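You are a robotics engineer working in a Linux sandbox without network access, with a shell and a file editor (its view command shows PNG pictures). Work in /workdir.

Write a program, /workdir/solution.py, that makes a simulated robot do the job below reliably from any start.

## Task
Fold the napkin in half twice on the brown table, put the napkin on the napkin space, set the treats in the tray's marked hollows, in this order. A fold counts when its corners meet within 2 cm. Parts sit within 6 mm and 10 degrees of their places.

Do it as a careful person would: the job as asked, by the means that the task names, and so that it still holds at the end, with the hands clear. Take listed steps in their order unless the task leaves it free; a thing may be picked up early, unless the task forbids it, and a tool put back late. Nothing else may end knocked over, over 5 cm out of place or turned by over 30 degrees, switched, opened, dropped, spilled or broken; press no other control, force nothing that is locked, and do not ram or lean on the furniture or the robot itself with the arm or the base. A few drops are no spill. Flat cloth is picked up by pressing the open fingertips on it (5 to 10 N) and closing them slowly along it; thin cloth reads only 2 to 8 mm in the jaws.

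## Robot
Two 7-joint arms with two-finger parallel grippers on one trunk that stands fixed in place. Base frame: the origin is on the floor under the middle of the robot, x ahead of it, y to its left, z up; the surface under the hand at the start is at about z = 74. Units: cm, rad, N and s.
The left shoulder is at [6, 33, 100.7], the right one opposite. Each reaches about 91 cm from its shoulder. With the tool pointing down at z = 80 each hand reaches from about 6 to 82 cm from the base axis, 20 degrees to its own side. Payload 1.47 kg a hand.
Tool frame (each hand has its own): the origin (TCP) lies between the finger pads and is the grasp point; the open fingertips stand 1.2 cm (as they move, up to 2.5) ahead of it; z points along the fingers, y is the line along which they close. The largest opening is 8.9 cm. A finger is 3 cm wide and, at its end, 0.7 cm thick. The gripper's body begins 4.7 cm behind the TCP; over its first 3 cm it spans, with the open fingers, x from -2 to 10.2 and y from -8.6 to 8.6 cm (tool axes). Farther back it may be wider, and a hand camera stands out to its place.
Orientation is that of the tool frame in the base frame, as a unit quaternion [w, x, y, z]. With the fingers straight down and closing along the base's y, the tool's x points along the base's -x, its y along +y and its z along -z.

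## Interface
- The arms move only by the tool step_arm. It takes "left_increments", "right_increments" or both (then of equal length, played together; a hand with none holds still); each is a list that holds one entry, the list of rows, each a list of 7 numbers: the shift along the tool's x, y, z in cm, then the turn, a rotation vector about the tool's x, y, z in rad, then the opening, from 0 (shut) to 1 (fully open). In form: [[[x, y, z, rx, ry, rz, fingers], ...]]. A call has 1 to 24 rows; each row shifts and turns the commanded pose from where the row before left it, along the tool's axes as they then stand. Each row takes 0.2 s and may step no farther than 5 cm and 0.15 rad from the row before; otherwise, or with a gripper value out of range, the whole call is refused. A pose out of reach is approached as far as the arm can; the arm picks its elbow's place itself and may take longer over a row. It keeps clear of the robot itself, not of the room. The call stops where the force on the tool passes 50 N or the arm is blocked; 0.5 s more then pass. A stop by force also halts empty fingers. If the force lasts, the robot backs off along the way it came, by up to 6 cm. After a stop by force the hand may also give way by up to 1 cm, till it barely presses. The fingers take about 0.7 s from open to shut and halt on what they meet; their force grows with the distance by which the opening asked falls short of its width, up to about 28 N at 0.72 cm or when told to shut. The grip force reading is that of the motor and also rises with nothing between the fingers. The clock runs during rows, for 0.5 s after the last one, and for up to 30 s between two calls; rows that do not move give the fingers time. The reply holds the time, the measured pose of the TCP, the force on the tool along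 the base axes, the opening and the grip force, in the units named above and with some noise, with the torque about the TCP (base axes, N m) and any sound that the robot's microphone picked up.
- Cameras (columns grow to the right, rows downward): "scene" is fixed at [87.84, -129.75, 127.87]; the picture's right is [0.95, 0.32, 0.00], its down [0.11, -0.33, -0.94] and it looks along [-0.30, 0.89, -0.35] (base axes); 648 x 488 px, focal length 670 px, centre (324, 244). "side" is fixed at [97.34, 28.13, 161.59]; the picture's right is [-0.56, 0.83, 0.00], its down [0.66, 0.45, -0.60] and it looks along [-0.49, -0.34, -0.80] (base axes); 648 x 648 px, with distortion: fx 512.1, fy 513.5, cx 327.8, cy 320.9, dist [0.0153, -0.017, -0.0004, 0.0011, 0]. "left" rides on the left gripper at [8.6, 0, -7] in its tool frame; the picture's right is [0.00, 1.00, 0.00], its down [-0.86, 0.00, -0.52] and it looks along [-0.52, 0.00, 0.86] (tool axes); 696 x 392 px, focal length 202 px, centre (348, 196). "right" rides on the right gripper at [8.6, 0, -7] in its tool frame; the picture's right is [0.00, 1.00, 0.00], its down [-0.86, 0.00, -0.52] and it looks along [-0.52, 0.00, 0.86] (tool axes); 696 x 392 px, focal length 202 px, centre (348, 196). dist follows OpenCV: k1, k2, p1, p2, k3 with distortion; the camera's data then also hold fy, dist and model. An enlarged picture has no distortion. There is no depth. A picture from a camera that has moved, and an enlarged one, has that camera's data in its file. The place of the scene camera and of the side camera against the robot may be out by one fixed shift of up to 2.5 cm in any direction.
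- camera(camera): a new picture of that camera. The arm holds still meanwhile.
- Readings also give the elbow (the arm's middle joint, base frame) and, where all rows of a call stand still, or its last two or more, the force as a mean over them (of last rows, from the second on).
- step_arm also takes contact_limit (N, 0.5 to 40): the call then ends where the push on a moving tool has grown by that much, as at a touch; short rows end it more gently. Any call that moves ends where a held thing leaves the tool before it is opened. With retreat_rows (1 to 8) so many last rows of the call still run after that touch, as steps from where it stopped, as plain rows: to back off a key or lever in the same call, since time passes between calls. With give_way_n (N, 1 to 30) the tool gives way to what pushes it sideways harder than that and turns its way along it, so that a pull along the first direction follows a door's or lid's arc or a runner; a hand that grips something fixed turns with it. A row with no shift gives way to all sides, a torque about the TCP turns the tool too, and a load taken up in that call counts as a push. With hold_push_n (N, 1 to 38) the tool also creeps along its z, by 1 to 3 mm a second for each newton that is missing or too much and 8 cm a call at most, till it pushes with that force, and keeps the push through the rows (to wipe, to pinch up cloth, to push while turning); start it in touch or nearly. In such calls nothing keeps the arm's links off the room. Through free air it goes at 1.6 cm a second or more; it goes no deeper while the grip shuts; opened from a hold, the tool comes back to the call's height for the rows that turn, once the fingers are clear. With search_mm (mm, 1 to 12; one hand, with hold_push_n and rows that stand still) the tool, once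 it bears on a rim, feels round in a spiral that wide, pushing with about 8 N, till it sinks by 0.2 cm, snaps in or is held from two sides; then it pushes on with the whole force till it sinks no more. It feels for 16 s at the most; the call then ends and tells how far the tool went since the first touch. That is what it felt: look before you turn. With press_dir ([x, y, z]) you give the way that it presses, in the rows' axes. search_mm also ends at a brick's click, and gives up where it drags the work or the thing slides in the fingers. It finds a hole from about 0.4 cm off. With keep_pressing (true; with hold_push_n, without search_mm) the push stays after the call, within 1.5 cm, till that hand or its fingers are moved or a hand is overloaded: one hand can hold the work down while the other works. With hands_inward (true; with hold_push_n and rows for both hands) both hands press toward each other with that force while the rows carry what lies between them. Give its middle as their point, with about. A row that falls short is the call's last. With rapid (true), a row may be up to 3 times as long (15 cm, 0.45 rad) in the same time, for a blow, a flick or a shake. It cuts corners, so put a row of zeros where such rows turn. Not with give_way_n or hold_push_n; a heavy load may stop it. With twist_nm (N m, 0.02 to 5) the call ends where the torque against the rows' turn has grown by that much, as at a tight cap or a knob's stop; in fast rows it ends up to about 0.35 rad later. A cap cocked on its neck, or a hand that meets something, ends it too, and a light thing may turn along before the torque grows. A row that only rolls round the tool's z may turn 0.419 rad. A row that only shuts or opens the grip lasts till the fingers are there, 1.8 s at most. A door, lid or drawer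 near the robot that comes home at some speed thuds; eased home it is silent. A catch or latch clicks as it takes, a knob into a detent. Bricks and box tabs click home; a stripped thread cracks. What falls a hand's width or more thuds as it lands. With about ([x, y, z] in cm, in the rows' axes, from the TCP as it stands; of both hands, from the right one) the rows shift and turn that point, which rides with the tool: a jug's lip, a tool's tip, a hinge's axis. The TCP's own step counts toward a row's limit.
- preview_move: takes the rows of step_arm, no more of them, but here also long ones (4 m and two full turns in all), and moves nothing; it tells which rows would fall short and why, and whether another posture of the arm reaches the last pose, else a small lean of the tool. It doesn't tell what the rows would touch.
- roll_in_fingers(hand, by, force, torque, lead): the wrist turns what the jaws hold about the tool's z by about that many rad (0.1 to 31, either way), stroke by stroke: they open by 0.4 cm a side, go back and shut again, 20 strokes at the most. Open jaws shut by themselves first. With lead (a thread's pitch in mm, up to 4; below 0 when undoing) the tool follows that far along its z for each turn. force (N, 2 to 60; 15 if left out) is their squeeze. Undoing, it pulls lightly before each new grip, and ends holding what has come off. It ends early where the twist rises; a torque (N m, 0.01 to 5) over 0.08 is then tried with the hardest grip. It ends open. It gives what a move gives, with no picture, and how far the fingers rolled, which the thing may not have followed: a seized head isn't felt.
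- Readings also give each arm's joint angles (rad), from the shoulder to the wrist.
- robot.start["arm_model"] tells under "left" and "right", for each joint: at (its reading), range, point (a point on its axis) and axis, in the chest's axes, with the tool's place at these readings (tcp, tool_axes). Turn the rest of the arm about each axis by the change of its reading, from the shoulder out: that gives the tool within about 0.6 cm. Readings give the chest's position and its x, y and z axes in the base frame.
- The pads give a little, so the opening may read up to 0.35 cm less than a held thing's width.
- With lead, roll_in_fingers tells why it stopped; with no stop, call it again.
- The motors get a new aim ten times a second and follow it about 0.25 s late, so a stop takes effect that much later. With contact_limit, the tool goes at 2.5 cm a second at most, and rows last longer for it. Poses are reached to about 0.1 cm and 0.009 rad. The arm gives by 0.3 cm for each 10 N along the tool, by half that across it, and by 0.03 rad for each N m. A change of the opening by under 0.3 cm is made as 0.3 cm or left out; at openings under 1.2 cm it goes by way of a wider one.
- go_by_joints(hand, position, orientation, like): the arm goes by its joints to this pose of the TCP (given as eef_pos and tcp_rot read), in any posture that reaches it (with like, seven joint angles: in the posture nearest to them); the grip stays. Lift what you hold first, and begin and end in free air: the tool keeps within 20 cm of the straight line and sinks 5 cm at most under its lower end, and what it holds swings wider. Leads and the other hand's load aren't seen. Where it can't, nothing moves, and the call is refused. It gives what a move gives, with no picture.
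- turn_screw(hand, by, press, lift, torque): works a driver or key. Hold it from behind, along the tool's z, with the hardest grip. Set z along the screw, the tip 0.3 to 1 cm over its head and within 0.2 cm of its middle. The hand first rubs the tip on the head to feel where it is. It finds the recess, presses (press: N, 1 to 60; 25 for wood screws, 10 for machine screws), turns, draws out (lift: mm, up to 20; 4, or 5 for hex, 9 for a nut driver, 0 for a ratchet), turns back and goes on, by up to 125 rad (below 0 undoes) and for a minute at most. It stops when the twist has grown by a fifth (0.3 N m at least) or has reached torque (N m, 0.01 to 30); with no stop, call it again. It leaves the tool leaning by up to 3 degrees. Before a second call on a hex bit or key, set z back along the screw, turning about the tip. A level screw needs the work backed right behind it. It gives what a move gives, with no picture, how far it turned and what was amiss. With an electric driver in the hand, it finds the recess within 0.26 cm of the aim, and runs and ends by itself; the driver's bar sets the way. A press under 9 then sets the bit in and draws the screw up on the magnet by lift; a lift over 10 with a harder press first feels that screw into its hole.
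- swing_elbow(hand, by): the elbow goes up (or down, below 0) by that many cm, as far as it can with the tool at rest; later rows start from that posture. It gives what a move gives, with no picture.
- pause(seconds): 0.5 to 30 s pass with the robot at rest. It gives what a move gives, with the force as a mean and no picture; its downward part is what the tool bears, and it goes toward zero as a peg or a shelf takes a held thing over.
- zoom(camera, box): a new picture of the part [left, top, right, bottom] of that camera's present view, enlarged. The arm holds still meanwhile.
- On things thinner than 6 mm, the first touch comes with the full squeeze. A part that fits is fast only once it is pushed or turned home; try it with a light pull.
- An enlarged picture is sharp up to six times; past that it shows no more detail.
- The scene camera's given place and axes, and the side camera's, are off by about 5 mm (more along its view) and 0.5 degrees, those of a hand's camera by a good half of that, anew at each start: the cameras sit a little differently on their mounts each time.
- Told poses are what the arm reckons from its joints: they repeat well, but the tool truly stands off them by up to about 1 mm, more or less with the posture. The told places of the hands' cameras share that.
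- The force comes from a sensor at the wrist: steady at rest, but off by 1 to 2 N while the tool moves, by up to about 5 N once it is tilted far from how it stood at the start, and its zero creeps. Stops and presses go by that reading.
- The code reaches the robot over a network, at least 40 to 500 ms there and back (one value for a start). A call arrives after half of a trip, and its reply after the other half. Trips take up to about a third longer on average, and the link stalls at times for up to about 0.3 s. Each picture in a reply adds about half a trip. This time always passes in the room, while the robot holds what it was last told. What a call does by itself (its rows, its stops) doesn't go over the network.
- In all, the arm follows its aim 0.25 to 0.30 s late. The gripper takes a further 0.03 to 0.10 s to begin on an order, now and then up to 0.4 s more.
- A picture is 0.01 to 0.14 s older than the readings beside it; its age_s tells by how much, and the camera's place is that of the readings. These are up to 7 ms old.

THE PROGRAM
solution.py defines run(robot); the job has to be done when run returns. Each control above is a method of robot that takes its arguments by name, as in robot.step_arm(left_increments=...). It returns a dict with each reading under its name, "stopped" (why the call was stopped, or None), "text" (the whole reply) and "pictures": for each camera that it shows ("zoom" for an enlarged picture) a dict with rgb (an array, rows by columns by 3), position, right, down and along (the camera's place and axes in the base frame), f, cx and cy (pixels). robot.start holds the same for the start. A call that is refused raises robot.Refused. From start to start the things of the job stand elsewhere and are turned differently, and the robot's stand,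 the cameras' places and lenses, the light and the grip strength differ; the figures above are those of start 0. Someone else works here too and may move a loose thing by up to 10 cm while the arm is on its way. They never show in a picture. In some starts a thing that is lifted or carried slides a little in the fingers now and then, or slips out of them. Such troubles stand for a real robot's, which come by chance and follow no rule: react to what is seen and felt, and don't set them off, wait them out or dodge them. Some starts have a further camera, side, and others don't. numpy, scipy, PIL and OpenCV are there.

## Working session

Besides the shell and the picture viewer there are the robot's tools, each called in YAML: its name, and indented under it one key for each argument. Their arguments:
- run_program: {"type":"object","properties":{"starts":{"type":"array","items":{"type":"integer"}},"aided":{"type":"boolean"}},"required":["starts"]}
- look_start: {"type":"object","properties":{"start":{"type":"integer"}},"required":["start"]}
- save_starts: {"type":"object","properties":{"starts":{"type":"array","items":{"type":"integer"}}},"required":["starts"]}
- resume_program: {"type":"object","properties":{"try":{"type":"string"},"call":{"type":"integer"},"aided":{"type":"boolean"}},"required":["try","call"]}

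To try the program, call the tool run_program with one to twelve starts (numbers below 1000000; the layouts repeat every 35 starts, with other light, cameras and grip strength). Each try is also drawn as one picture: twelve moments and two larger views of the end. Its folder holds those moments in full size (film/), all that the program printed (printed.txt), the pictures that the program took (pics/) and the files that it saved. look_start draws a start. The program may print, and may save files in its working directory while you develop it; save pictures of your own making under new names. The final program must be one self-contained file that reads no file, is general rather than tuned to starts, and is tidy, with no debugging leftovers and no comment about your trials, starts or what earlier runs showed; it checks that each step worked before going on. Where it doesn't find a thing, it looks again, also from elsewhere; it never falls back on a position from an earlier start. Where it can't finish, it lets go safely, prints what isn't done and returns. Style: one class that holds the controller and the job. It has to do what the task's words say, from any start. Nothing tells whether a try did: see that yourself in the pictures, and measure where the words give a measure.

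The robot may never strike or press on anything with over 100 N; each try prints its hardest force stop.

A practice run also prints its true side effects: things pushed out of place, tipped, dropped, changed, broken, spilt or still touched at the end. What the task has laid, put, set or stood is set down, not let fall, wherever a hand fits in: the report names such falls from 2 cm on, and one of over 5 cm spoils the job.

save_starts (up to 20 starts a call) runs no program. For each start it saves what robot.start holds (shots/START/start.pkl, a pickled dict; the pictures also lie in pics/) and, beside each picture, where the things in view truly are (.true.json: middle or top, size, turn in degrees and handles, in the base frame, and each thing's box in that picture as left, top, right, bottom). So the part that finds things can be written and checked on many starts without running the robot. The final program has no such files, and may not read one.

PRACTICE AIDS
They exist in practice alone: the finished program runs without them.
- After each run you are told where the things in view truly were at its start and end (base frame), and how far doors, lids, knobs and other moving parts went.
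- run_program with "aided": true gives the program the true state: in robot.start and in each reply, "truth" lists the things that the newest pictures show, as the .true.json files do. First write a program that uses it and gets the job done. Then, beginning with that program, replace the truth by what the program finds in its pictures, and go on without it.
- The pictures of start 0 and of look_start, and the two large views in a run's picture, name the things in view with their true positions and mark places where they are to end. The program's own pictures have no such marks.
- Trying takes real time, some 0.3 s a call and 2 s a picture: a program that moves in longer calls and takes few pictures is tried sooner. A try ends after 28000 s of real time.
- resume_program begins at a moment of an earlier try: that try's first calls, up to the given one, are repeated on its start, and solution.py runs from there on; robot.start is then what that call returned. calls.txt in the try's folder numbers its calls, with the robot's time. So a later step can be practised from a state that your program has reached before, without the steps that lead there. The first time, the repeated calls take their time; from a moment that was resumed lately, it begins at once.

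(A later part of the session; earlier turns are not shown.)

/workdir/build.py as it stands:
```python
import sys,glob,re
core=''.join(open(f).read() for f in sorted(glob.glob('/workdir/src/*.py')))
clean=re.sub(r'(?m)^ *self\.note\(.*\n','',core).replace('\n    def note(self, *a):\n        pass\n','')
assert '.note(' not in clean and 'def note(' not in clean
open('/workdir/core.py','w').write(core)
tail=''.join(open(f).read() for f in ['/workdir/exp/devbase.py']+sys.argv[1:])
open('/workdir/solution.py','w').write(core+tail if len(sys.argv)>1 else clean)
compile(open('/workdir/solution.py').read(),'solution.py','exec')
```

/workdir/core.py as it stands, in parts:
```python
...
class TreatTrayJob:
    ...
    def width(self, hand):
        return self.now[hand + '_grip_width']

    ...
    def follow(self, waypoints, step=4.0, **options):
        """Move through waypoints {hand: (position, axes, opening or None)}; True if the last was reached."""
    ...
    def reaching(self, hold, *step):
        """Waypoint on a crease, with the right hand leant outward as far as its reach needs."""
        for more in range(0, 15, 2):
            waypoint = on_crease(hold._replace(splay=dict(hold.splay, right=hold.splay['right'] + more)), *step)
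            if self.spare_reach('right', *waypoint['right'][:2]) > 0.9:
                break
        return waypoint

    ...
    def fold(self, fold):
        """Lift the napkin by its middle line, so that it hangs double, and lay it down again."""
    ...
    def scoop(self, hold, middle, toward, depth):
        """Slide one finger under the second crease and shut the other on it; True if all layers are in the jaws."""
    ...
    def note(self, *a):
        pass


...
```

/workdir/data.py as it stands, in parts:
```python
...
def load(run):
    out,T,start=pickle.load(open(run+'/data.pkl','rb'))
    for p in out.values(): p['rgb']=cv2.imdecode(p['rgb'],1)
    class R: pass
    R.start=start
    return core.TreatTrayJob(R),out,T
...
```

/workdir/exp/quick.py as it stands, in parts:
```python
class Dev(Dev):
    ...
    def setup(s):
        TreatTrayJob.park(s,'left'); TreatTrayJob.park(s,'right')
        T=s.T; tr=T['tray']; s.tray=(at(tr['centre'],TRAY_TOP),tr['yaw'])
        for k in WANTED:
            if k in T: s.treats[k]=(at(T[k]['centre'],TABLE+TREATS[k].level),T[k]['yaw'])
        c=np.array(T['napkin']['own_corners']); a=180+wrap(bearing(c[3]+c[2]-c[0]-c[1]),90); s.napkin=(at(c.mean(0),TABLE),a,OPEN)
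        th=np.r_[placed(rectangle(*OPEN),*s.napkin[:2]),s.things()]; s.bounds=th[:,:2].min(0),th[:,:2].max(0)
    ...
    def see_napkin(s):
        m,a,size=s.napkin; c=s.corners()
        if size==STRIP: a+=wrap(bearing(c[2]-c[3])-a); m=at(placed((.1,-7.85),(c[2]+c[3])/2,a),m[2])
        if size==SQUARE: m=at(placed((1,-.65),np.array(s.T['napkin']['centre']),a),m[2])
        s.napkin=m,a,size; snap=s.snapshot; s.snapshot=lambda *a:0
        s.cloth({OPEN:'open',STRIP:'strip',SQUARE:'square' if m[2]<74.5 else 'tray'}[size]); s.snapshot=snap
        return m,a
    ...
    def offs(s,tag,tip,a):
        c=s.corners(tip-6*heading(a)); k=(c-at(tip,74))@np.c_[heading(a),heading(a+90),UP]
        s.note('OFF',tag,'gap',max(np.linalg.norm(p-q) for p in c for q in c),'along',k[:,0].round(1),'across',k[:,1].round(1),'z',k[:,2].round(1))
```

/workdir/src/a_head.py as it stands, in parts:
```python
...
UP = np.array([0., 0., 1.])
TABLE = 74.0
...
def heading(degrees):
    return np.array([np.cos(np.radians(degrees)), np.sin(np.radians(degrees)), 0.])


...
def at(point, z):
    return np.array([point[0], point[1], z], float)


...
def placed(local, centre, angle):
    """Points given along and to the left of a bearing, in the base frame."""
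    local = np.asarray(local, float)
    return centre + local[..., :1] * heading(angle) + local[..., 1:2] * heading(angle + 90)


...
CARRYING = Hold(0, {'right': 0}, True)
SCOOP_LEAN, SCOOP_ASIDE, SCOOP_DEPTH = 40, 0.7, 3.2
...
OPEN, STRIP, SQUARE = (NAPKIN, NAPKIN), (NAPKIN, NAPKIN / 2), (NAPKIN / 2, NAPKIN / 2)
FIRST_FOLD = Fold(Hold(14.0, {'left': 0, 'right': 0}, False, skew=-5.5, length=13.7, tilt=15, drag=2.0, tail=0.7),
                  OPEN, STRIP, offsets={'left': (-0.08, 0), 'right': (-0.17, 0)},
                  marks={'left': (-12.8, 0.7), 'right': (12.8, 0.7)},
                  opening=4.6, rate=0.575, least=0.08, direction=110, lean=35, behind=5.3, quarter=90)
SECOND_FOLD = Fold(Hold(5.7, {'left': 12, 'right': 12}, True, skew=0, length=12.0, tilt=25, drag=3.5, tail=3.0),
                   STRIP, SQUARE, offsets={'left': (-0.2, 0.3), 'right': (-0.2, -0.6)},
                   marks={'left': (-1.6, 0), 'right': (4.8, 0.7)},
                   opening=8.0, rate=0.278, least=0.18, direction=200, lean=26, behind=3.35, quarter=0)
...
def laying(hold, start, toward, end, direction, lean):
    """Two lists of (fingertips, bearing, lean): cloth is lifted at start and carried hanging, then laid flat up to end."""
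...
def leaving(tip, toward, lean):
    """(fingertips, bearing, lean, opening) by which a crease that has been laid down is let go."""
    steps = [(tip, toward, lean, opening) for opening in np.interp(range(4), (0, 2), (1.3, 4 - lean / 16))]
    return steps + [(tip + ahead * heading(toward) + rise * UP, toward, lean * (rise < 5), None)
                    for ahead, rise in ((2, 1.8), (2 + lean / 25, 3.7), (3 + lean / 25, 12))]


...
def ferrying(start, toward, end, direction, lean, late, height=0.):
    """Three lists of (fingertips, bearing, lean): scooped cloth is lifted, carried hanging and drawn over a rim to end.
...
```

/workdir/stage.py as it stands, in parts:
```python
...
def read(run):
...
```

```bash
cd /workdir && for s in 2107 2191 2194 2196 2198; do echo == $s; grep  "CLOTH\|scoop\|pinch\|STOP\|SHORT\|transfer\|plan" runs/061_start$s/log.txt | cut -c1-200 | tail -n 9; done
```

```text
== 2107
71|172 plan 0.19 [ 46.45   8.56 200.27  24.52] 133
80|203 pinch ((left 0.20) (right 0.20))
81|207 SHORT {'left': array([-0.1, -0. , -0.5]), 'right': array([-0.1, -0.2, -0.7])} time_s: 207.2 | left_eef_pos: [62.19, 20.32, 90.05] | left_tcp_rot: [0.203, 0.575, 0.784, 0.116] | left_ft_force: [
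91|229 CLOTH square gap 1.10 along [-8.4 -7.4 -7.9 -7.9] across [7.3 6.9 7.1 7.8] z [74.1 74.2 74.  74.2] top 76.90 open 0.22 ctr [-0.6  0.4  0.6] at [49.37  9.41 74.  ] 202.27
96|237 CLOTH square gap 1.10 along [-8.6 -7.5 -8.1 -8.1] across [7.1 6.7 6.9 7.6] z [74.1 74.2 74.  74.2] top 76.90 open 0.22 ctr [-0.6  0.4  0.6] at [49.41  9.51 74.  ] 200.27
96|237 transfer ((-1.28 272.63 89.00) (-0.28 272.63 89.00) (48.11 182.63 92.90) (26.01 182.63 92.90) (0.62 362.63 89.00) (1.62 362.63 89.00) (4.08 92.63 89.00) (5.08 92.63 89.00))
100|250 scoop 0.20
105|265 CLOTH laid gap 1.76 along [-7.5 -6.3 -7.  -7.1] across [7.  5.7 7.2 7. ] z [75.6 75.4 74.8 75.6] top 78.60 open 0.20 ctr [0.1 0.1 0.5] at [ 44.28 -21.49  75.  ] 272.63
115|282 CLOTH tray gap 1.68 along [-8.7 -7.5 -8.2 -8. ] across [7.3 6.2 7.7 7.6] z [75.4 75.1 74.8 75.3] top 78.40 open 0.20 ctr [-0.9  0.8  0.4] at [ 43.76 -22.36  75.  ] 270.63
== 2191
55|108 plan 7.85 [ 44.46  21.03 185.39   5.69] 133
64|131 pinch ((left 0.25) (right 0.22))
65|135 SHORT {'left': array([-0.2,  0.1, -0.4]), 'right': array([-0.1, -0.1, -0.7])} time_s: 135.3 | left_eef_pos: [62.63, 28.35, 90.11] | left_tcp_rot: [0.22, 0.672, 0.702, 0.087] | left_ft_force: [-
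75|154 CLOTH square gap 0.89 along [-8.  -7.2 -7.1 -7.7] across [8.1 7.7 8.4 7.9] z [74.  74.1 74.  74.1] top 75.80 open 0.22 ctr [-0.5  0.6  0.5] at [47.83 21.54 74.  ] 187.39
80|161 CLOTH square gap 0.89 along [-8.  -7.3 -7.2 -7.7] across [8.2 7.7 8.4 7.9] z [74.  74.1 74.  74.1] top 75.80 open 0.22 ctr [-0.5  0.6  0.5] at [47.81 21.55 74.  ] 187.39
80|161 transfer ((-1.00 87.19 89.00) (0.00 87.19 89.00) (0.70 357.19 89.00) (1.70 357.19 89.00) (21.63 177.19 96.00) (2.42 177.19 96.00) (3.80 267.19 91.10) (4.80 267.19 91.10))
84|173 scoop 0.32
90|191 CLOTH laid gap 2.72 along [-8.3 -6.8 -8.3 -7.7] across [4.6 4.8 3.7 5.5] z [76.8 76.2 74.9 76.9] top 78.80 open 0.20 ctr [-0.4 -1.2  0.6] at [ 48.35 -30.05  75.  ] 87.19
100|203 CLOTH tray gap 2.39 along [-8.4 -6.7 -8.4 -7.6] across [7.  7.2 6.  7.8] z [76.3 75.7 74.9 76.3] top 77.90 open 0.20 ctr [-0.7  0.7  0.6] at [ 50.15 -29.79  75.  ] 91.19
== 2194
46|93 plan 4.73 [ 43.82  19.52 183.46  10.18] 95
55|122 pinch ((left 0.23) (right 0.21))
56|126 SHORT {'left': array([-0.1,  0.1, -0.5]), 'right': array([-0. , -0.1, -0.6])} time_s: 125.7 | left_eef_pos: [62.32, 26.28, 90.0] | left_tcp_rot: [0.221, 0.681, 0.693, 0.083] | left_ft_force: [-
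66|143 CLOTH square gap 0.81 along [-7.6 -7.6 -7.1 -7.5] across [8.1 7.8 8.5 8.1] z [74.1 74.  74.  74.1] top 76.60 open 0.23 ctr [-0.4  0.7  0.5] at [47.14 19.78 74.  ] 185.46
71|149 CLOTH square gap 0.81 along [-7.6 -7.5 -7.1 -7.5] across [8.1 7.8 8.5 8.1] z [74.1 74.  74.  74.1] top 76.60 open 0.23 ctr [-0.4  0.7  0.5] at [47.17 19.78 74.  ] 185.46
71|149 transfer ((-1.11 274.07 89.00) (-0.11 274.07 89.00) (20.86 184.07 92.50) (21.86 184.07 92.50) (13.23 364.07 89.00) (1.79 364.07 89.00) (3.91 94.07 89.00) (4.91 94.07 89.00))
76|163 scoop 0.23
81|178 CLOTH laid gap 1.50 along [-7.6 -6.8 -6.3 -7.1] across [7.6 7.4 8.4 7.9] z [74.8 74.8 74.8 75.5] top 76.60 open 0.23 ctr [-0.4  0.1  0.3] at [51.59 -1.68 75.  ] 274.07
91|193 CLOTH tray gap 1.42 along [-8.1 -7.3 -7.  -7.7] across [7.5 7.4 8.4 7.9] z [74.8 74.9 74.8 75.4] top 76.60 open 0.23 ctr [-0.4  0.6  0.3] at [51.16 -1.69 75.  ] 270.07
== 2196
45|82 plan 0.19 [ 46.24   8.37 200.4   24.29] 91
54|116 pinch ((left 0.36) (right 0.24))
55|120 SHORT {'left': array([-0.1,  0.1, -0.6]), 'right': array([-0.1, -0.2, -0.7])} time_s: 119.5 | left_eef_pos: [62.01, 20.25, 89.91] | left_tcp_rot: [0.201, 0.571, 0.788, 0.115] | left_ft_force: [
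65|138 CLOTH square gap 1.73 along [-8.5 -8.9 -8.4 -7.5] across [7.4 7.2 7.8 8.1] z [74.  74.  74.  74.3] top 77.40 open 0.23 ctr [-0.9  0.5  0.5] at [49.18  9.4  74.  ] 198.40
70|144 CLOTH square gap 1.73 along [-8.5 -8.9 -8.4 -7.4] across [7.4 7.2 7.8 8.1] z [74.  74.  74.  74.3] top 77.40 open 0.23 ctr [-0.9  0.5  0.5] at [49.19  9.41 74.  ] 198.40
70|144 transfer ((1.21 268.54 89.00) (2.43 268.54 89.00) (73.18 178.54 94.40) (50.60 178.54 94.40) (0.60 358.54 89.00) (1.60 358.54 89.00) (4.10 88.54 92.90) (5.10 88.54 92.90))
74|154 scoop 0.32
80|170 CLOTH laid gap 2.58 along [-8.6 -9.  -7.8 -6.6] across [6.2 6.4 7.3 7.3] z [74.9 74.8 74.8 75.1] top 77.10 open 0.23 ctr [-0.7 -0.1  0.4] at [ 36.09 -20.7   75.  ] 358.54
90|181 CLOTH tray gap 2.62 along [ -9.8 -10.2  -9.1  -7.9] across [6.4 6.4 7.6 7.7] z [74.9 74.8 74.8 75.1] top 77.20 open 0.23 ctr [-1.5  0.5  0.4] at [ 36.9  -21.49  75.  ] 354.54
== 2198
45|96 plan 0.19 [ 46.51   8.82 200.45  24.09] 234
54|135 pinch ((left 0.23) (right 0.32))
55|139 SHORT {'left': array([-0.1,  0.1, -0.4]), 'right': array([-0.1, -0.1, -0.6])} time_s: 138.8 | left_eef_pos: [62.24, 20.77, 90.08] | left_tcp_rot: [0.206, 0.571, 0.786, 0.118] | left_ft_force: [
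65|158 CLOTH square gap 0.93 along [-7.8 -8.  -7.4 -7.8] across [8.  7.3 7.8 8.2] z [74.  74.  74.  74.1] top 76.70 open 0.24 ctr [-0.3  0.6  0.4] at [50.31 10.02 74.  ] 200.45
70|165 CLOTH square gap 0.93 along [-7.8 -8.  -7.5 -7.9] across [8.1 7.3 7.8 8.2] z [74.  74.  74.  74.1] top 76.70 open 0.24 ctr [-0.3  0.6  0.4] at [50.27 10.04 74.  ] 200.45
70|165 transfer ((-1.25 275.63 89.00) (-0.25 275.63 89.00) (46.94 185.63 94.80) (23.11 185.63 94.80) (0.65 365.63 89.00) (1.65 365.63 89.00) (4.05 95.63 89.00) (5.05 95.63 89.00))
74|179 scoop 0.23
79|193 CLOTH laid gap 1.86 along [-8.4 -8.4 -7.2 -8.4] across [7.4 5.7 7.1 7.2] z [74.8 74.9 74.8 74.9] top 76.70 open 0.22 ctr [-0.8 -0.1  0.4] at [ 45.78 -30.62  75.  ] 275.63
89|206 CLOTH tray gap 1.92 along [-8.  -8.  -6.7 -7.8] across [7.9 6.3 7.7 7.8] z [74.8 74.8 74.8 74.9] top 76.70 open 0.23 ctr [-0.1  0.6  0.3] at [ 45.12 -30.08  75.  ] 273.63
```

```bash
cd /workdir; cat exp/two.py; for r in runs/037_*; do echo $r; grep "CLOTH\|OFF\|scoop" $r/log.txt | tail -n 4 | cut -c1-170; done
```

```text
class Dev(Dev):
    depth=3.2; endlean=10; side=.45
    def reaching(self, hold, *step):
        splay=dict(hold.splay)
        for hand in splay:
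            for more in range(7):
                if self.spare_reach(hand,*on_crease(hold._replace(splay=splay),*step)[hand][:2])>0.9: break
                if hand=='right' or hold.back_to_back: splay[hand]+=2
        return on_crease(hold._replace(splay=splay),*step)
    def plan_transfer(self, start, toward):
        C=CARRYING
        space, treats = at(placed(NAPKIN_SPACE, *self.tray), TRAY_FLOOR), self.obstacles()
        direction = 135 + wrap(self.tray[1] - 45, 180)
        end = placed((4.6, 0), space, direction)
        path = laying(C, start, toward, end, direction, self.endlean)[1:10]
        under = np.min([outside(treats, tip, turned, (8, 18)) for tip, turned, _ in path], axis=0) < 1
        height = treats[under, 2].max(initial=TRAY_TOP) + C.length + 2.5
        return laying(C, start, toward, end, direction, self.endlean, height)
    def scoop(self, depth):
        middle, toward = self.napkin[:2]; middle=placed((0,self.side),middle,toward)
        hover=on_crease(CARRYING._replace(half=11),placed((7,0),middle,toward)+13*UP,toward,0,4)
        if not all([self.travel(h,*hover[h]) for h in HANDS]): return False
        if not self.follow([scooping(middle, toward, 9, 4, rise) for rise in (3, 0)]): return False
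        self.snapshot('scoop',middle,14)
        self.follow([scooping(middle, toward, 8 - depth, opening) for opening in (*np.linspace(4, 0, 9), 0, 0)], step=0.7)
        self.note('scoop', self.width('left'),self.width('right')); self.snapshot('scoop',middle,14)
        if min(map(self.width,HANDS)) > 0.175: return True
        self.follow([scooping(middle, toward, 8 - depth, opening) for opening in (1, 2, 3)]
                    + [scooping(middle, toward, 10, 3, rise) for rise in (0.5, 4)], step=2)
        return False
    def move_napkin(self):
        C=CARRYING
        for attempt in range(3):
            middle, toward = self.see_napkin()
            if self.scoop(self.depth+.4*attempt): break
        else: raise Failed('no scoop')
        middle=placed((0,self.side),middle,toward)
        steps = self.plan_transfer(placed((-2, 0), middle, toward), toward)
        self.lead(C, [(middle + 8 * UP, toward, 0), steps[0]])
        self.lay(C, steps)
        self.napkin = at(placed(NAPKIN_SPACE, *self.tray), TRAY_FLOOR + 0.2), steps[-1][1], SQUARE
        self.see_napkin()
        self.note('landed',(np.array(self.T['napkin']['centre'])-placed(NAPKIN_SPACE,*self.tray))@np.c_[heading(steps[-1][1]),heading(steps[-1][1]+90)])
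    def park(s,h): pass
runs/037_start280
29|85 CLOTH square gap 0.93 along [-8.6 -8.1 -8.  -8.4] across [7.9 7.8 8.1 7.3] z [74.1 74.  74.  74.2] top 76.30 open 0.22 ctr [-1.   0.6  0.7] at [48.93  8.45 74.  ] 2
30|85 CLOTH square gap 0.95 along [-8.6 -8.1 -8.  -8.4] across [7.9 7.8 8.1 7.3] z [74.1 74.  74.  74.3] top 76.30 open 0.22 ctr [-1.   0.6  0.7] at [48.93  8.45 74.  ] 2
39|101 scoop 0.25 0.25
46|117 CLOTH tray gap 1.77 along [-9.  -8.4 -7.9 -8.8] across [7.4 7.6 8.2 6.7] z [74.8 74.8 74.8 75.2] top 77.20 open 0.22 ctr [-1.   0.7  0.3] at [ 45.85 -21.08  75.  ]
runs/037_start285
29|84 CLOTH square gap 1.20 along [-8.8 -8.2 -8.3 -8.1] across [7.5 7.9 8.2 7.3] z [74.8 74.7 74.  74.7] top 76.20 open 0.22 ctr [-1.   0.6  0.5] at [52.28 11.6  74.  ] 1
30|84 CLOTH square gap 1.20 along [-8.8 -8.2 -8.3 -7.9] across [7.5 7.9 8.2 7.4] z [74.8 74.7 74.  74.7] top 76.20 open 0.22 ctr [-1.   0.6  0.5] at [52.28 11.6  74.  ] 1
39|100 scoop 0.20 0.24
46|117 CLOTH tray gap 1.17 along [-9.3 -8.8 -9.1 -8.3] across [6.8 7.  7.4 6.9] z [75.7 75.6 74.8 75.5] top 77.30 open 0.21 ctr [-1.   0.7  0.2] at [ 51.5  -11.95  75.  ]
runs/037_start287
50|102 scoop 0.16 0.20
53|105 CLOTH square gap 1.61 along [-7.8 -7.4 -7.6 -7. ] across [9.  8.  7.4 8.8] z [74.  74.  74.  74.2] top 76.10 open 0.20 ctr [-1.   0.6  0.5] at [48.64  7.86 74.  ] 
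62|120 scoop 0.20 0.20
69|135 CLOTH tray gap 1.71 along [-8.1 -7.3 -8.  -7.5] across [8.7 8.  7.  8.4] z [74.8 74.8 74.8 74.9] top 76.80 open 0.20 ctr [-1.   0.7  0.3] at [ 43.17 -20.8   75.  ]
runs/037_start290
30|75 CLOTH square gap 0.70 along [-8.4 -7.8 -8.4 -7.9] across [7.8 8.1 8.1 7.6] z [74.1 74.1 74.  74.2] top 76.70 open 0.22 ctr [-1.   0.6  0.5] at [51.13 11.23 74.  ] 2
31|75 CLOTH square gap 0.70 along [-8.4 -7.8 -8.4 -7.9] across [7.8 8.1 8.1 7.6] z [74.1 74.1 74.  74.2] top 76.60 open 0.22 ctr [-1.   0.6  0.5] at [51.13 11.23 74.  ] 2
40|90 scoop 0.32 0.20
48|108 CLOTH tray gap 1.78 along [-8.7 -7.5 -8.2 -8.2] across [7.1 8.4 8.4 6.9] z [74.8 74.9 74.8 75. ] top 77.10 open 0.22 ctr [-1.   0.7  0.2] at [ 49.61 -19.9   75.  ]
runs/037_start291
51|108 scoop 0.15 0.19
54|110 CLOTH square gap 1.77 along [-7.6 -7.1 -7.2 -6. ] across [8.5 8.6 8.8 8.7] z [74.  74.1 74.  74.5] top 76.90 open 0.21 ctr [-1.   0.7  0.5] at [52.13 12.95 74.  ] 
63|127 scoop 0.19 0.19
70|142 CLOTH tray gap 2.06 along [-7.9 -6.8 -7.3 -5.9] across [8.3 8.8 8.8 8.6] z [74.8 74.9 74.8 75.1] top 77.60 open 0.21 ctr [-1.   0.7  0.2] at [ 44.28 -17.19  75.  ]
runs/037_start294
29|83 CLOTH square gap 1.12 along [-7.8 -8.4 -8.4 -7.8] across [8.4 7.6 8.2 7.5] z [74.5 74.1 74.  74.3] top 76.70 open 0.22 ctr [-1.   0.7  0.6] at [50.24  9.66 74.  ] 2
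30|83 CLOTH square gap 1.12 along [-7.8 -8.4 -8.4 -7.8] across [8.4 7.6 8.2 7.5] z [74.5 74.1 74.  74.3] top 76.70 open 0.22 ctr [-1.   0.7  0.6] at [50.24  9.66 74.  ] 2
39|97 scoop 0.28 0.25
46|114 CLOTH tray gap 1.57 along [-7.8 -8.8 -9.1 -7.6] across [8.3 7.3 7.6 7.5] z [75.4 75.  74.8 75.2] top 78.30 open 0.22 ctr [-1.   0.7  0.2] at [ 42.54 -17.1   75.  ]
runs/037_start315
29|80 CLOTH square gap 2.09 along [-9.  -8.5 -8.  -7.3] across [7.9 7.2 6.8 7.9] z [74.  74.  74.  75.2] top 76.30 open 0.22 ctr [-1.   0.7  0.8] at [49.53  7.53 74.  ] 2
30|80 CLOTH square gap 2.06 along [-8.9 -8.5 -8.  -7.3] across [8.  7.2 6.8 7.9] z [74.  74.  74.  75.2] top 76.30 open 0.22 ctr [-1.   0.7  0.8] at [49.53  7.53 74.  ] 2
39|94 scoop 0.21 0.21
46|109 CLOTH tray gap 1.93 along [-8.4 -8.3 -8.1 -6.5] across [8.2 7.4 7.3 8.2] z [75.4 75.3 75.2 75.4] top 76.90 open 0.21 ctr [-1.   0.7  0.4] at [ 45.75 -21.38  75.  ]
runs/037_start320
29|78 CLOTH square gap 0.59 along [-8.3 -8.1 -8.  -7.8] across [8.3 7.9 8.  7.9] z [74.1 74.1 74.  74.2] top 76.20 open 0.22 ctr [-1.   0.7  0.6] at [55.04 10.64 74.  ] 1
30|78 CLOTH square gap 0.59 along [-8.3 -8.1 -8.  -7.8] across [8.3 7.9 8.  7.9] z [74.1 74.1 74.  74.2] top 76.10 open 0.22 ctr [-1.   0.7  0.6] at [55.04 10.64 74.  ] 1
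39|92 scoop 0.24 0.24
46|107 CLOTH tray gap 0.73 along [-9.1 -8.8 -9.1 -8.4] across [7.2 6.9 7.2 7.2] z [74.9 74.9 74.8 75. ] top 76.30 open 0.21 ctr [-1.   0.7  0.2] at [ 51.2  -11.95  75.  ]
runs/037_start321
51|128 scoop 0.17 0.20
54|131 CLOTH square gap 1.24 along [-8.9 -8.6 -8.3 -7.9] across [7.6 6.9 8.1 7.7] z [74.1 74.1 74.  74.2] top 75.80 open 0.21 ctr [-1.   0.6  0.4] at [56.47 16.8  74.  ] 
63|154 scoop 0.17 0.20
65|158 Traceback (most recent call last): |   File "solution.py", line 1133, in run |     try: f(j) |          ~^^^ |   File "solution.py", line 1241, in run |     j.setu
runs/037_start323
29|73 CLOTH square gap 1.85 along [-9.3 -7.9 -8.3 -8.4] across [7.1 7.9 8.  7. ] z [75.  74.1 74.  74.9] top 76.30 open 0.23 ctr [-1.   0.6  0.4] at [51.41 15.41 74.  ] 2
30|73 CLOTH square gap 1.85 along [-9.3 -7.9 -8.3 -8.4] across [7.1 7.9 8.  7. ] z [75.  74.1 74.  74.9] top 76.20 open 0.23 ctr [-1.   0.6  0.4] at [51.41 15.41 74.  ] 2
39|86 scoop 0.29 0.20
46|101 CLOTH tray gap 2.46 along [-8.9 -7.2 -7.8 -8.2] across [7.4 8.8 8.7 7. ] z [75.9 74.8 74.8 75.6] top 77.10 open 0.22 ctr [-1.   0.6  0.2] at [40.59 -7.57 75.  ] 18
runs/037_start331
30|80 CLOTH square gap 1.30 along [-9.  -7.7 -8.3 -8.2] across [7.7 8.1 7.3 7.6] z [74.  74.  74.  74.1] top 76.90 open 0.22 ctr [-1.   0.6  0.7] at [55.96 13.95 74.  ] 1
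31|80 CLOTH square gap 1.30 along [-9.  -7.7 -8.3 -8.2] across [7.7 8.1 7.3 7.6] z [74.  74.  74.  74.1] top 76.90 open 0.22 ctr [-1.   0.6  0.7] at [55.96 13.95 74.  ] 1
40|96 scoop 0.24 0.19
47|111 CLOTH tray gap 1.81 along [-9.1 -7.6 -8.3 -8.3] across [7.2 8.2 7.5 7.2] z [75.2 74.9 74.8 75.3] top 77.00 open 0.22 ctr [-1.   0.7  0.3] at [ 42.97 -13.05  75.  ]
runs/037_start334
28|74 CLOTH square gap 1.08 along [-8.2 -8.4 -8.5 -8.2] across [8.2 7.7 7.8 7.1] z [74.1 74.1 74.  74.2] top 76.60 open 0.22 ctr [-1.   0.6  0.5] at [48.93  6.83 74.  ] 2
29|74 CLOTH square gap 1.08 along [-8.2 -8.4 -8.5 -8.2] across [8.2 7.7 7.8 7.1] z [74.1 74.1 74.  74.1] top 76.60 open 0.22 ctr [-1.   0.6  0.5] at [48.93  6.83 74.  ] 2
38|90 scoop 0.23 0.27
45|106 CLOTH tray gap 1.06 along [-8.1 -8.1 -8.6 -7.9] across [8.3 8.1 7.9 7.3] z [74.9 74.8 74.8 75.2] top 77.70 open 0.21 ctr [-1.   0.6  0.2] at [ 43.09 -23.37  75.  ]
```

```bash
cd /workdir && cat exp/drag.py; for r in runs/041_*; do echo $r; grep "VAR\|CLOTH\|OFF\|scoop" $r/log.txt | tail -n 4 | cut -c1-150; done
```

```text
CARRYING=CARRYING._replace(back_to_back=True)
def dragging(start,toward,end,direction,H,L=9.):
    f=heading(direction); pre=at(end-15*f,TABLE); start=at(start,TABLE); d=apart(start,pre)
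    a=start+.3*d*heading((toward+bearing(pre-start)%360)/2); b=pre-.35*d*f
    pts=[(1-t)**3*start+3*(1-t)**2*t*a+3*(1-t)*t*t*b+t**3*pre for t in np.linspace(0,1,60)]+[pre+s*f for s in np.linspace(.5,15,30)]
    th=toward; steps=[]; last=start; acc=0
    for p,q in zip(pts,pts[1:]):
        v=q-p; th+=np.degrees(v@heading(th+90)/L); acc+=np.linalg.norm(v); left=(at(end,TABLE)-q)@f
        if acc>1.5 or q is pts[-1]:
            acc=0; w=np.interp(left,(2,12),(1,0))
            steps.append((at(q,TABLE+np.interp(left,(0,2,9,19,25),(2.3,2.6,H,H,1.5))),th+w*wrap(direction-th),np.interp(left,(6,16),(25,40))))
    return steps+[(end+1.17*UP,steps[-1][1],25)]
class Dev(Dev):
    H=4.5; side=0
    def park(s,h):
        if s.napkin[2]==SQUARE: TreatTrayJob.park(s,h)
    def move_napkin(self):
        for attempt in range(3):
            middle,toward=self.napkin[:2] if attempt==0 else self.see_napkin()
            middle=placed((0,self.side),middle,toward)
            if self.scoop(middle,toward,3.2+.4*attempt): break
        else: raise Failed('no scoop')
        space=at(placed(NAPKIN_SPACE,*self.tray),TRAY_FLOOR); d=270+wrap(self.tray[1]-270,180)
        steps=dragging(placed((4.8,0),middle,toward),toward,placed((5.2,self.side-.55),space,d),d,self.H)
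        n=len(steps); cuts=[0,n-15,n-11,n-5,n]
        for a,b in zip(cuts,cuts[1:]):
            self.follow([self.reaching(CARRYING,*st) for st in steps[a:b]],step=2.2)
            self.offs('d%d'%a,steps[b-1][0],steps[b-1][1])
        self.follow([self.reaching(CARRYING, *step) for step in leaving(*steps[-1])])
        self.napkin=at(space,TRAY_FLOOR+.2),steps[-1][1],SQUARE
        self.see_napkin()
        self.note('landed',(np.array(self.T['napkin']['centre'])-space)@np.c_[heading(d),heading(d+90)])
@guarded
def run(j):
    k=j.start_no//35%2; j.H=(4.,7.)[k]; j.side=.7
    j.note('VAR',k); j.setup(); j.fold(FIRST_FOLD); j.fold(SECOND_FOLD); j.move_napkin(); print(k,*j.gaps)
runs/041_start490
41|119 OFF d9 gap 1.71 along [-12.3 -10.6 -10.8 -11.5] across [7.2 7.4 7.9 7. ] z [0.  0.1 0.  0.1]
43|122 OFF d13 gap 1.86 along [-12.6 -11.  -11.  -11.8] across [6.7 6.9 7.5 6.5] z [2.6 2.3 2.3 2.7]
45|125 OFF d19 gap 1.71 along [-13.1 -11.4 -11.6 -12.5] across [7.  7.2 7.7 6.7] z [0.8 0.9 0.8 0.9]
47|128 CLOTH tray gap 1.70 along [-8.9 -7.2 -7.5 -8.2] across [7.7 7.8 8.3 7.5] z [74.8 74.9 74.8 74.9] top 76.80 open 0.22 ctr [-1.   0.7  0.3] at [ 
runs/041_start494
40|100 OFF d5 gap 0.79 along [-11.7 -11.4 -11.6 -11.2] across [6.3 6.8 6.9 6.2] z [0.2 0.1 0.  0.2]
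42|102 OFF d9 gap 1.22 along [-12.2 -11.8 -11.8 -11.9] across [6.  6.5 6.6 5.9] z [1.7 1.7 1.1 2.1]
44|104 OFF d15 gap 0.95 along [-12.4 -12.  -12.4 -12.3] across [5.7 6.3 6.2 5.4] z [0.8 0.8 0.8 0.9]
46|107 CLOTH tray gap 0.71 along [-8.8 -8.4 -8.7 -8.5] across [6.6 7.1 7.  6.4] z [74.9 74.8 74.8 74.9] top 78.60 open 0.19 ctr [-1.   0.6  0.4] at [ 
runs/041_start497
40|102 OFF d8 gap 0.93 along [-12.2 -12.2 -11.9 -11.7] across [6.9 7.2 7.3 6.5] z [0.1 0.1 0.  0.2]
42|104 OFF d12 gap 1.21 along [-12.3 -12.3 -11.9 -12. ] across [6.5 6.7 6.7 6.2] z [1.  1.  0.7 1.8]
44|106 OFF d18 gap 0.81 along [-12.9 -12.9 -12.7 -12.5] across [6.6 6.8 6.6 6.1] z [0.9 0.9 0.8 1. ]
46|109 CLOTH tray gap 0.81 along [-8.5 -8.5 -8.2 -8.2] across [7.7 7.8 7.5 7. ] z [74.9 74.9 74.8 75. ] top 77.10 open 0.21 ctr [-1.   0.7  0.2] at [ 
runs/041_start499
41|100 OFF d9 gap 0.73 along [-12.2 -11.9 -12.1 -11.5] across [7.  7.1 6.8 7.1] z [0.1 0.1 0.  0.3]
43|102 OFF d13 gap 1.28 along [-12.3 -11.9 -12.  -11.6] across [6.8 6.8 6.6 6.8] z [2.6 2.5 1.6 2.8]
45|104 OFF d19 gap 0.79 along [-13.  -12.7 -13.1 -12.5] across [6.7 6.6 6.1 6.6] z [0.9 0.8 0.8 0.9]
47|107 CLOTH tray gap 0.79 along [-8.7 -8.4 -8.8 -8.2] across [7.4 7.2 6.7 7.2] z [74.9 74.8 74.8 74.9] top 76.70 open 0.21 ctr [-1.   0.6  0.2] at [ 
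runs/041_start507
41|109 OFF d8 gap 2.20 along [-11.2 -10.5 -11.5 -10.8] across [7.9 6.9 5.7 7.5] z [0.  0.  0.  0.1]
43|112 OFF d12 gap 2.11 along [-11.2 -10.3 -11.3 -10.9] across [8.  7.1 5.9 7.7] z [2.4 2.3 2.2 2.6]
45|114 OFF d18 gap 2.12 along [-12.  -11.2 -12.2 -11.8] across [7.5 6.6 5.4 7.2] z [0.8 1.  1.1 0.9]
47|117 CLOTH tray gap 2.10 along [-8.5 -7.8 -8.6 -8.2] across [8.5 7.6 6.4 8.2] z [74.8 74.9 74.8 74.9] top 76.10 open 0.22 ctr [-1.   0.6  0.1] at [ 
runs/041_start509
41|108 OFF d9 gap 1.50 along [-12.2 -11.7 -12.3 -11.5] across [7.7 7.7 7.8 6.5] z [0.1 0.1 0.  0.2]
43|111 OFF d13 gap 1.64 along [-12.4 -11.9 -12.1 -11.6] across [7.3 7.4 7.4 6.4] z [2.6 2.5 1.5 2.7]
45|113 OFF d19 gap 1.46 along [-12.9 -12.5 -13.  -12.2] across [7.5 7.5 7.5 6.3] z [0.9 0.8 0.8 1. ]
47|116 CLOTH tray gap 1.26 along [-8.5 -8.1 -8.6 -8. ] across [8.1 8.1 8.1 7. ] z [74.9 74.8 74.8 74.9] top 78.10 open 0.23 ctr [-1.   0.6  0.2] at [ 
runs/041_start525
42|118 OFF d9 gap 1.50 along [-10.7 -10.2  -9.5  -9.7] across [6.6 6.3 7.4 6.5] z [0.  0.  0.2 0.2]
44|121 OFF d13 gap 1.42 along [-11.5 -11.2 -10.5 -10.7] across [6.3 6.  7.1 6.3] z [2.6 2.5 2.2 2.4]
46|124 OFF d19 gap 1.25 along [-12.8 -12.6 -12.1 -11.8] across [6.  5.6 6.7 6.1] z [0.9 0.8 0.8 1. ]
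48|128 CLOTH tray gap 1.20 along [-9.1 -8.9 -8.2 -7.9] across [7.2 6.9 7.9 7.3] z [74.9 74.8 74.8 75. ] top 76.40 open 0.21 ctr [-1.   0.7  0.2] at [ 
runs/041_start529
41|98 OFF d5 gap 1.77 along [-10.   -9.4 -10.   -9. ] across [7.5 7.1 6.7 8. ] z [0.  0.3 0.  0.7]
43|100 OFF d9 gap 1.92 along [-10.7 -10.  -10.5  -9.5] across [7.8 7.2 6.8 8.1] z [2.1 2.1 1.3 2.3]
45|103 OFF d15 gap 1.67 along [-11.8 -11.1 -11.9 -11. ] across [7.6 7.1 6.4 7.8] z [0.8 0.8 0.8 0.9]
47|107 CLOTH tray gap 1.72 along [-8.5 -7.8 -8.5 -7.5] across [8.2 7.7 7.1 8.6] z [74.8 74.8 74.8 74.9] top 77.60 open 0.23 ctr [-1.   0.6  0.2] at [ 
runs/041_start532
41|91 OFF d8 gap 2.28 along [ -9.9  -9.1 -10.1  -9.9] across [7.1 7.6 7.1 5.4] z [0.1 0.1 0.  0.2]
43|93 OFF d12 gap 2.36 along [-10.7  -9.7 -10.7 -10.7] across [6.8 7.3 6.7 5.2] z [2.8 2.4 1.6 2.7]
45|95 OFF d18 gap 2.56 along [-12.  -11.1 -12.3 -12.1] across [6.8 7.3 6.6 5. ] z [0.9 1.  0.8 1. ]
47|98 CLOTH tray gap 2.32 along [-8.4 -7.6 -8.8 -8.4] across [7.7 8.2 7.5 6. ] z [74.9 74.9 74.8 75.1] top 78.10 open 0.22 ctr [-1.   0.6  0.2] at [ 4
runs/041_start534
40|101 OFF d9 gap 0.63 along [-10.1  -9.7  -9.7  -9.7] across [7.9 8.2 7.8 7.6] z [0.2 0.3 0.3 0.5]
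42|103 OFF d13 gap 0.92 along [-10.5 -10.  -10.  -10.2] across [8.1 8.4 7.8 7.6] z [2.9 2.8 2.7 3.2]
44|106 OFF d19 gap 0.95 along [-12.4 -12.  -12.3 -12.3] across [7.7 8.  7.1 7.2] z [1.2 1.1 1.1 1.4]
46|110 CLOTH tray gap 0.81 along [-8.2 -7.9 -8.  -7.9] across [8.  8.2 7.5 7.6] z [75.2 75.2 75.3 75.5] top 76.30 open 0.21 ctr [-1.   0.6  0.2] at [ 
runs/041_start542
40|115 OFF d8 gap 1.22 along [-10.3  -9.3  -9.2  -9.7] across [6.9 7.4 7.5 6.6] z [0.  0.1 0.  0.1]
42|118 OFF d12 gap 1.17 along [-11.3 -10.2 -10.3 -10.7] across [7.2 7.6 7.6 7. ] z [2.1 2.2 1.8 2.6]
44|121 OFF d18 gap 1.17 along [-12.8 -11.7 -11.8 -12.3] across [6.9 7.3 7.1 6.7] z [0.8 0.9 0.8 0.9]
46|124 CLOTH tray gap 1.08 along [-8.8 -7.8 -7.9 -8.3] across [7.7 8.1 8.  7.5] z [74.8 74.9 74.8 74.9] top 76.80 open 0.22 ctr [-1.   0.6  0.2] at [ 
runs/041_start544
42|98 OFF d9 gap 1.02 along [-9.7 -9.4 -9.8 -9. ] across [7.8 7.5 7.3 7.1] z [0.1 0.1 0.  0.3]
44|101 OFF d13 gap 0.99 along [-10.6 -10.4 -10.6  -9.9] across [7.9 7.5 7.5 7.1] z [2.2 2.1 2.2 2.1]
46|103 OFF d19 gap 1.01 along [-11.5 -11.2 -11.7 -10.8] across [7.9 7.5 7.4 7.2] z [1.  1.  0.8 1.2]
48|107 CLOTH tray gap 1.17 along [-8.2 -7.9 -8.1 -7.2] across [8.5 8.1 8.  7.9] z [75.  74.9 74.8 75.1] top 77.10 open 0.22 ctr [-1.   0.6  0.3] at [ 
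```

```bash
cd /workdir && python - <<'E'
import json,glob
for l in range(32):
    T={t['name']:t for f in glob.glob(f'shots/{l}/pics/*.true.json') for t in (lambda d:d if isinstance(d,list) else d.get('things',d))(json.load(open(f)))}
    print(l,T['napkin space'].get('centre') or T['napkin space'],round(T['wooden treat tray']['yaw']),[ (k[-6:],[round(x) for x in v['centre'][:2]]) for k,v in T.items() if k not in('napkin space','wooden treat tray','brown table','napkin') and (v['centre'][1]>-3 or v['centre'][0]<63 and abs(v['centre'][1]-T['napkin space']['centre'][1])<13)])
E
```

```text
0 {'name': 'napkin space', 'top': [47.1, -22.0, 74.8], 'size': [20.8, 20.8], 'yaw': -94.0} -94 []
1 {'name': 'napkin space', 'top': [48.7, -19.2, 74.8], 'size': [20.8, 20.8], 'yaw': -96.0} -96 [('ce pie', [55, 0])]Traceback (most recent call last):
  File "<stdin>", line 4, in <module>
KeyError: 'centre'
```

```bash
cd /workdir && python - <<'E'
import json,glob
for l in range(32):
    T={t['name']:t for f in glob.glob(f'shots/{l}/pics/*.true.json') for t in (lambda d:d if isinstance(d,list) else d.get('things',d))(json.load(open(f)))}
    S=T['napkin space']['top']
    print(l,S[:2],round(T['wooden treat tray']['yaw']),[ (k[-6:],*[round(x) for x in v['centre'][:2]]) for k,v in T.items() if k not in('napkin space','wooden treat tray','brown table','napkin') and (v['centre'][1]>-3 or v['centre'][0]<S[0]+23 and abs(v['centre'][1]-S[1])<12)])
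E
```

```text
0 [47.1, -22.0] -94 [('orange', 69, -30), ('carrot', 65, -12)]
1 [48.7, -19.2] -96 [('bottle', 67, -16), ('ce pie', 55, 0)]
2 [41.0, -12.1] -93 [('bottle', 46, 5), ('carrot', 63, -1)]
3 [42.1, -15.2] -92 [('ce pie', 60, -12), (' apple', 73, 6), ('carrot', 65, 2)]
4 [41.6, -18.1] -90 [('g card', 87, 7), ('g card', 87, 23)]
5 [52.2, -12.9] -90 [('carrot', 69, -15)]
6 [43.3, -34.4] 94 [('ce pie', 50, 4), (' apple', 72, -2), ('carrot', 65, 0)]
7 [44.4, -21.4] -87 [('ce pie', 64, -28)]
8 [41.5, -7.9] -89 [('ce pie', 63, -14), (' apple', 76, 6), ('carrot', 66, -1)]
9 [40.6, -24.9] -90 [('bottle', 58, -16), (' apple', 59, -31)]
10 [50.8, -20.9] -99 [('ce pie', 56, -1), ('orange', 72, -21), (' apple', 69, -11), ('carrot', 72, 6)]
11 [45.8, -17.7] -88 [('ce pie', 52, 0), ('carrot', 68, 1)]
12 [44.3, 1.4] -89 [('bottle', 81, -3), ('carrot', 67, -2)]
13 [40.8, -21.6] -90 [('bottle', 57, -32), (' apple', 60, -19)]
14 [43.9, -17.7] -93 [('bottle', 64, -14), ('carrot', 66, -3)]
15 [36.0, -37.2] -83 [('ce pie', 57, -33), ('g card', 82, 2)]
16 [44.3, -13.7] -96 [('ce pie', 64, -15), ('carrot', 70, 2)]
17 [44.2, -21.9] -89 [('carrot', 62, -12)]
18 [37.4, -9.1] -85 [(' apple', 60, -10), ('carrot', 58, 2)]
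19 [44.4, -23.8] -89 [('ce pie', 62, -24)]
20 [34.8, -19.0] -86 [(' apple', 55, -29)]
21 [48.3, -30.0] 87 [('carrot', 62, 8)]
22 [41.6, -8.6] -88 [('ce pie', 73, 9), ('orange', 59, -11), ('carrot', 61, 1)]
23 [50.3, -18.3] -95 [('bottle', 70, -13), ('ce pie', 71, -20), ('carrot', 75, -2)]
24 [51.5, -1.7] -86 [(' apple', 78, 10), ('carrot', 70, 0)]
25 [40.0, -5.1] -86 [('ce pie', 60, -4), ('carrot', 71, 6)]
26 [36.0, -20.8] -91 []
27 [44.8, -21.8] -88 [('bottle', 51, -2), ('ce pie', 64, -19), ('carrot', 62, -2)]
28 [45.8, -30.8] -84 [(' apple', 68, -25)]
29 [44.3, -21.8] -86 [('bottle', 64, -16)]
30 [39.9, -11.6] -86 [('bottle', 60, -14), ('ce pie', 68, 0), ('carrot', 60, 2)]
31 [42.7, -28.6] -93 [('ce pie', 64, -31)]
```

```bash
cd /workdir && cat > exp/where.py <<'E'
class Dev(Dev):
    two=False
    def lead(s,hold,steps): TreatTrayJob.lead(s,hold,steps)
    def park(s,h):
        if s.napkin[2]==SQUARE: TreatTrayJob.park(s,h)
    def lay(s,hold,stages):
        if not(s.two and s.napkin[2]==STRIP): return super().lay(hold,stages)
        for st in stages: s.lead(hold,st)
        tip,a,lean=stages[-1][-1]; s.offs('laid',tip,a); home=at(tip,TABLE),a,lean
        def go(*steps,step=2.2): s.follow([s.reaching(hold,*x) for x in steps],step=step)
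        def relay(end,d,l):
            nonlocal tip,a,lean
            s.lead(hold,[(at(tip+x*heading(a),TABLE+z),a,lean*k) for x,z,k in ((.3,2,1),(.3,4,1),(-.5,7,.8),(-2,10,.5),(-4,12.5,.2),(-4.5,14,0))])
            st=laying(hold,at(tip-4.5*heading(a),TABLE),a,end,d,l)
            for x in st: s.lead(hold,x)
            tip,a,lean=st[-1][-1]
        go(*[(tip,a,lean,w) for w in (1.3,1.9,2.4,2.4,2.4,2.4)]); s.offs('opened',tip,a)
        go(*[(tip,a,lean,w) for w in (*np.linspace(2.4,0,7),0,0)]); s.note('w',s.width('left'),s.width('right')); s.offs('closed',tip,a)
        relay(np.array([48,22,TABLE]),120,26); s.offs('relaid',tip,a)
        relay(*home); s.offs('relaid',tip,a)
        go(*[(tip,a,lean,w) for w in (1.3,1.9,2.4,2.4)])
        out=[(tip+x*heading(a)+z*UP,a,lean,None) for x,z in ((2,1.0),(3.5,2.5),(4,5))]
        go(*out,step=1); s.offs('clear',tip,a)
        go(*out[::-1],(tip,a,lean,None),step=.7); go(*[(tip,a,lean,w) for w in (*np.linspace(2.4,0,7),0,0)]); s.note('w',s.width('left'),s.width('right')); s.offs('back',tip,a)
        relay(*home); s.offs('relaid',tip,a)
        s.follow([s.reaching(hold,*x) for x in leaving(tip,a,lean)])
def one(j):
    C=CARRYING
    for rep in 0,1:
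        middle,a=j.napkin[:2]; middle=placed((0,SCOOP_ASIDE),middle,a); tip=placed((4.8,0),middle,a); lean=40
        j.offs('free',tip,a)
        if not j.scoop(C,middle,a,3.2): return
        j.offs('scooped',tip,a); home=tip.copy(),a
        j.lead(C,[(tip+x*heading(a)+z*UP,a,40) for x,z in ((.3,1.5),(2,1.5),(4,1.5))]); tip=tip+4*heading(a); j.offs('dragged',tip,a)
        for end,d in [home,(np.array([48,6,TABLE]),270),home][:3 if rep==0 else 1]:
            st=ferrying(tip,a,end,d,28,False)
            for x in st: j.lead(C,x)
            tip,a,lean=st[-1][-1]; tip=tip-.8*UP; j.lead(C,[(tip,a,lean)]); j.offs('relaid',tip,a)
        j.follow([j.reaching(C,*x) for x in leaving(tip,a,lean)])
        j.napkin=at(tip-4.8*heading(a),TABLE),a,SQUARE; j.see_napkin()
@guarded
def run(j):
    j.two=j.start_no//35%2==1; j.note('VAR','two' if j.two else 'one'); j.setup()
    j.fold(FIRST_FOLD); j.fold(SECOND_FOLD._replace(offsets={'left':(-.35,.3),'right':(-.35,-.6)}))
    if not j.two: one(j)
E
cat > offs.py <<'E'
import sys,glob,re,numpy as np
np.set_printoptions(precision=1,suppress=True,linewidth=220,floatmode='fixed',sign=' ')
for p in sys.argv[1:]:
  for r in sorted(glob.glob(f'runs/{p}_*')):
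    t=open(r+'/log.txt').read(); print(r[5:],re.findall(r' VAR (.*)',t),re.findall(r' (?:w|scoop) (.*)',t),'EXC' if 'Traceback' in t else '',t.count('STOPPED')); last=None
    for tag,g,al,ac,z in re.findall(r'OFF (\S+) gap ([\d.]+) along \[(.*?)\] across \[(.*?)\] z \[(.*?)\]',t):
        al,ac,z=(np.array(x.split(),float) for x in(al,ac,z)); v=np.r_[al-al.mean(),ac-ac.mean()]
        print('  %-8s %.1f'%(tag,float(g)),v,'%5.1f %4.1f z%.1f'%(al.mean(),ac.mean(),z.max()),'' if last is None else 'd%.2f'%np.sqrt(((v-last)**2).mean())); last=v
E
python build.py exp/quick.py exp/where.py; python -c "
for k,ls in (64,[0,4,7,9,13,17]),(65,[0,4,7,9,13,17]): print([k*35+l for l in ls])"
```

```text
[2240, 2244, 2247, 2249, 2253, 2257]
[2275, 2279, 2282, 2284, 2288, 2292]
```

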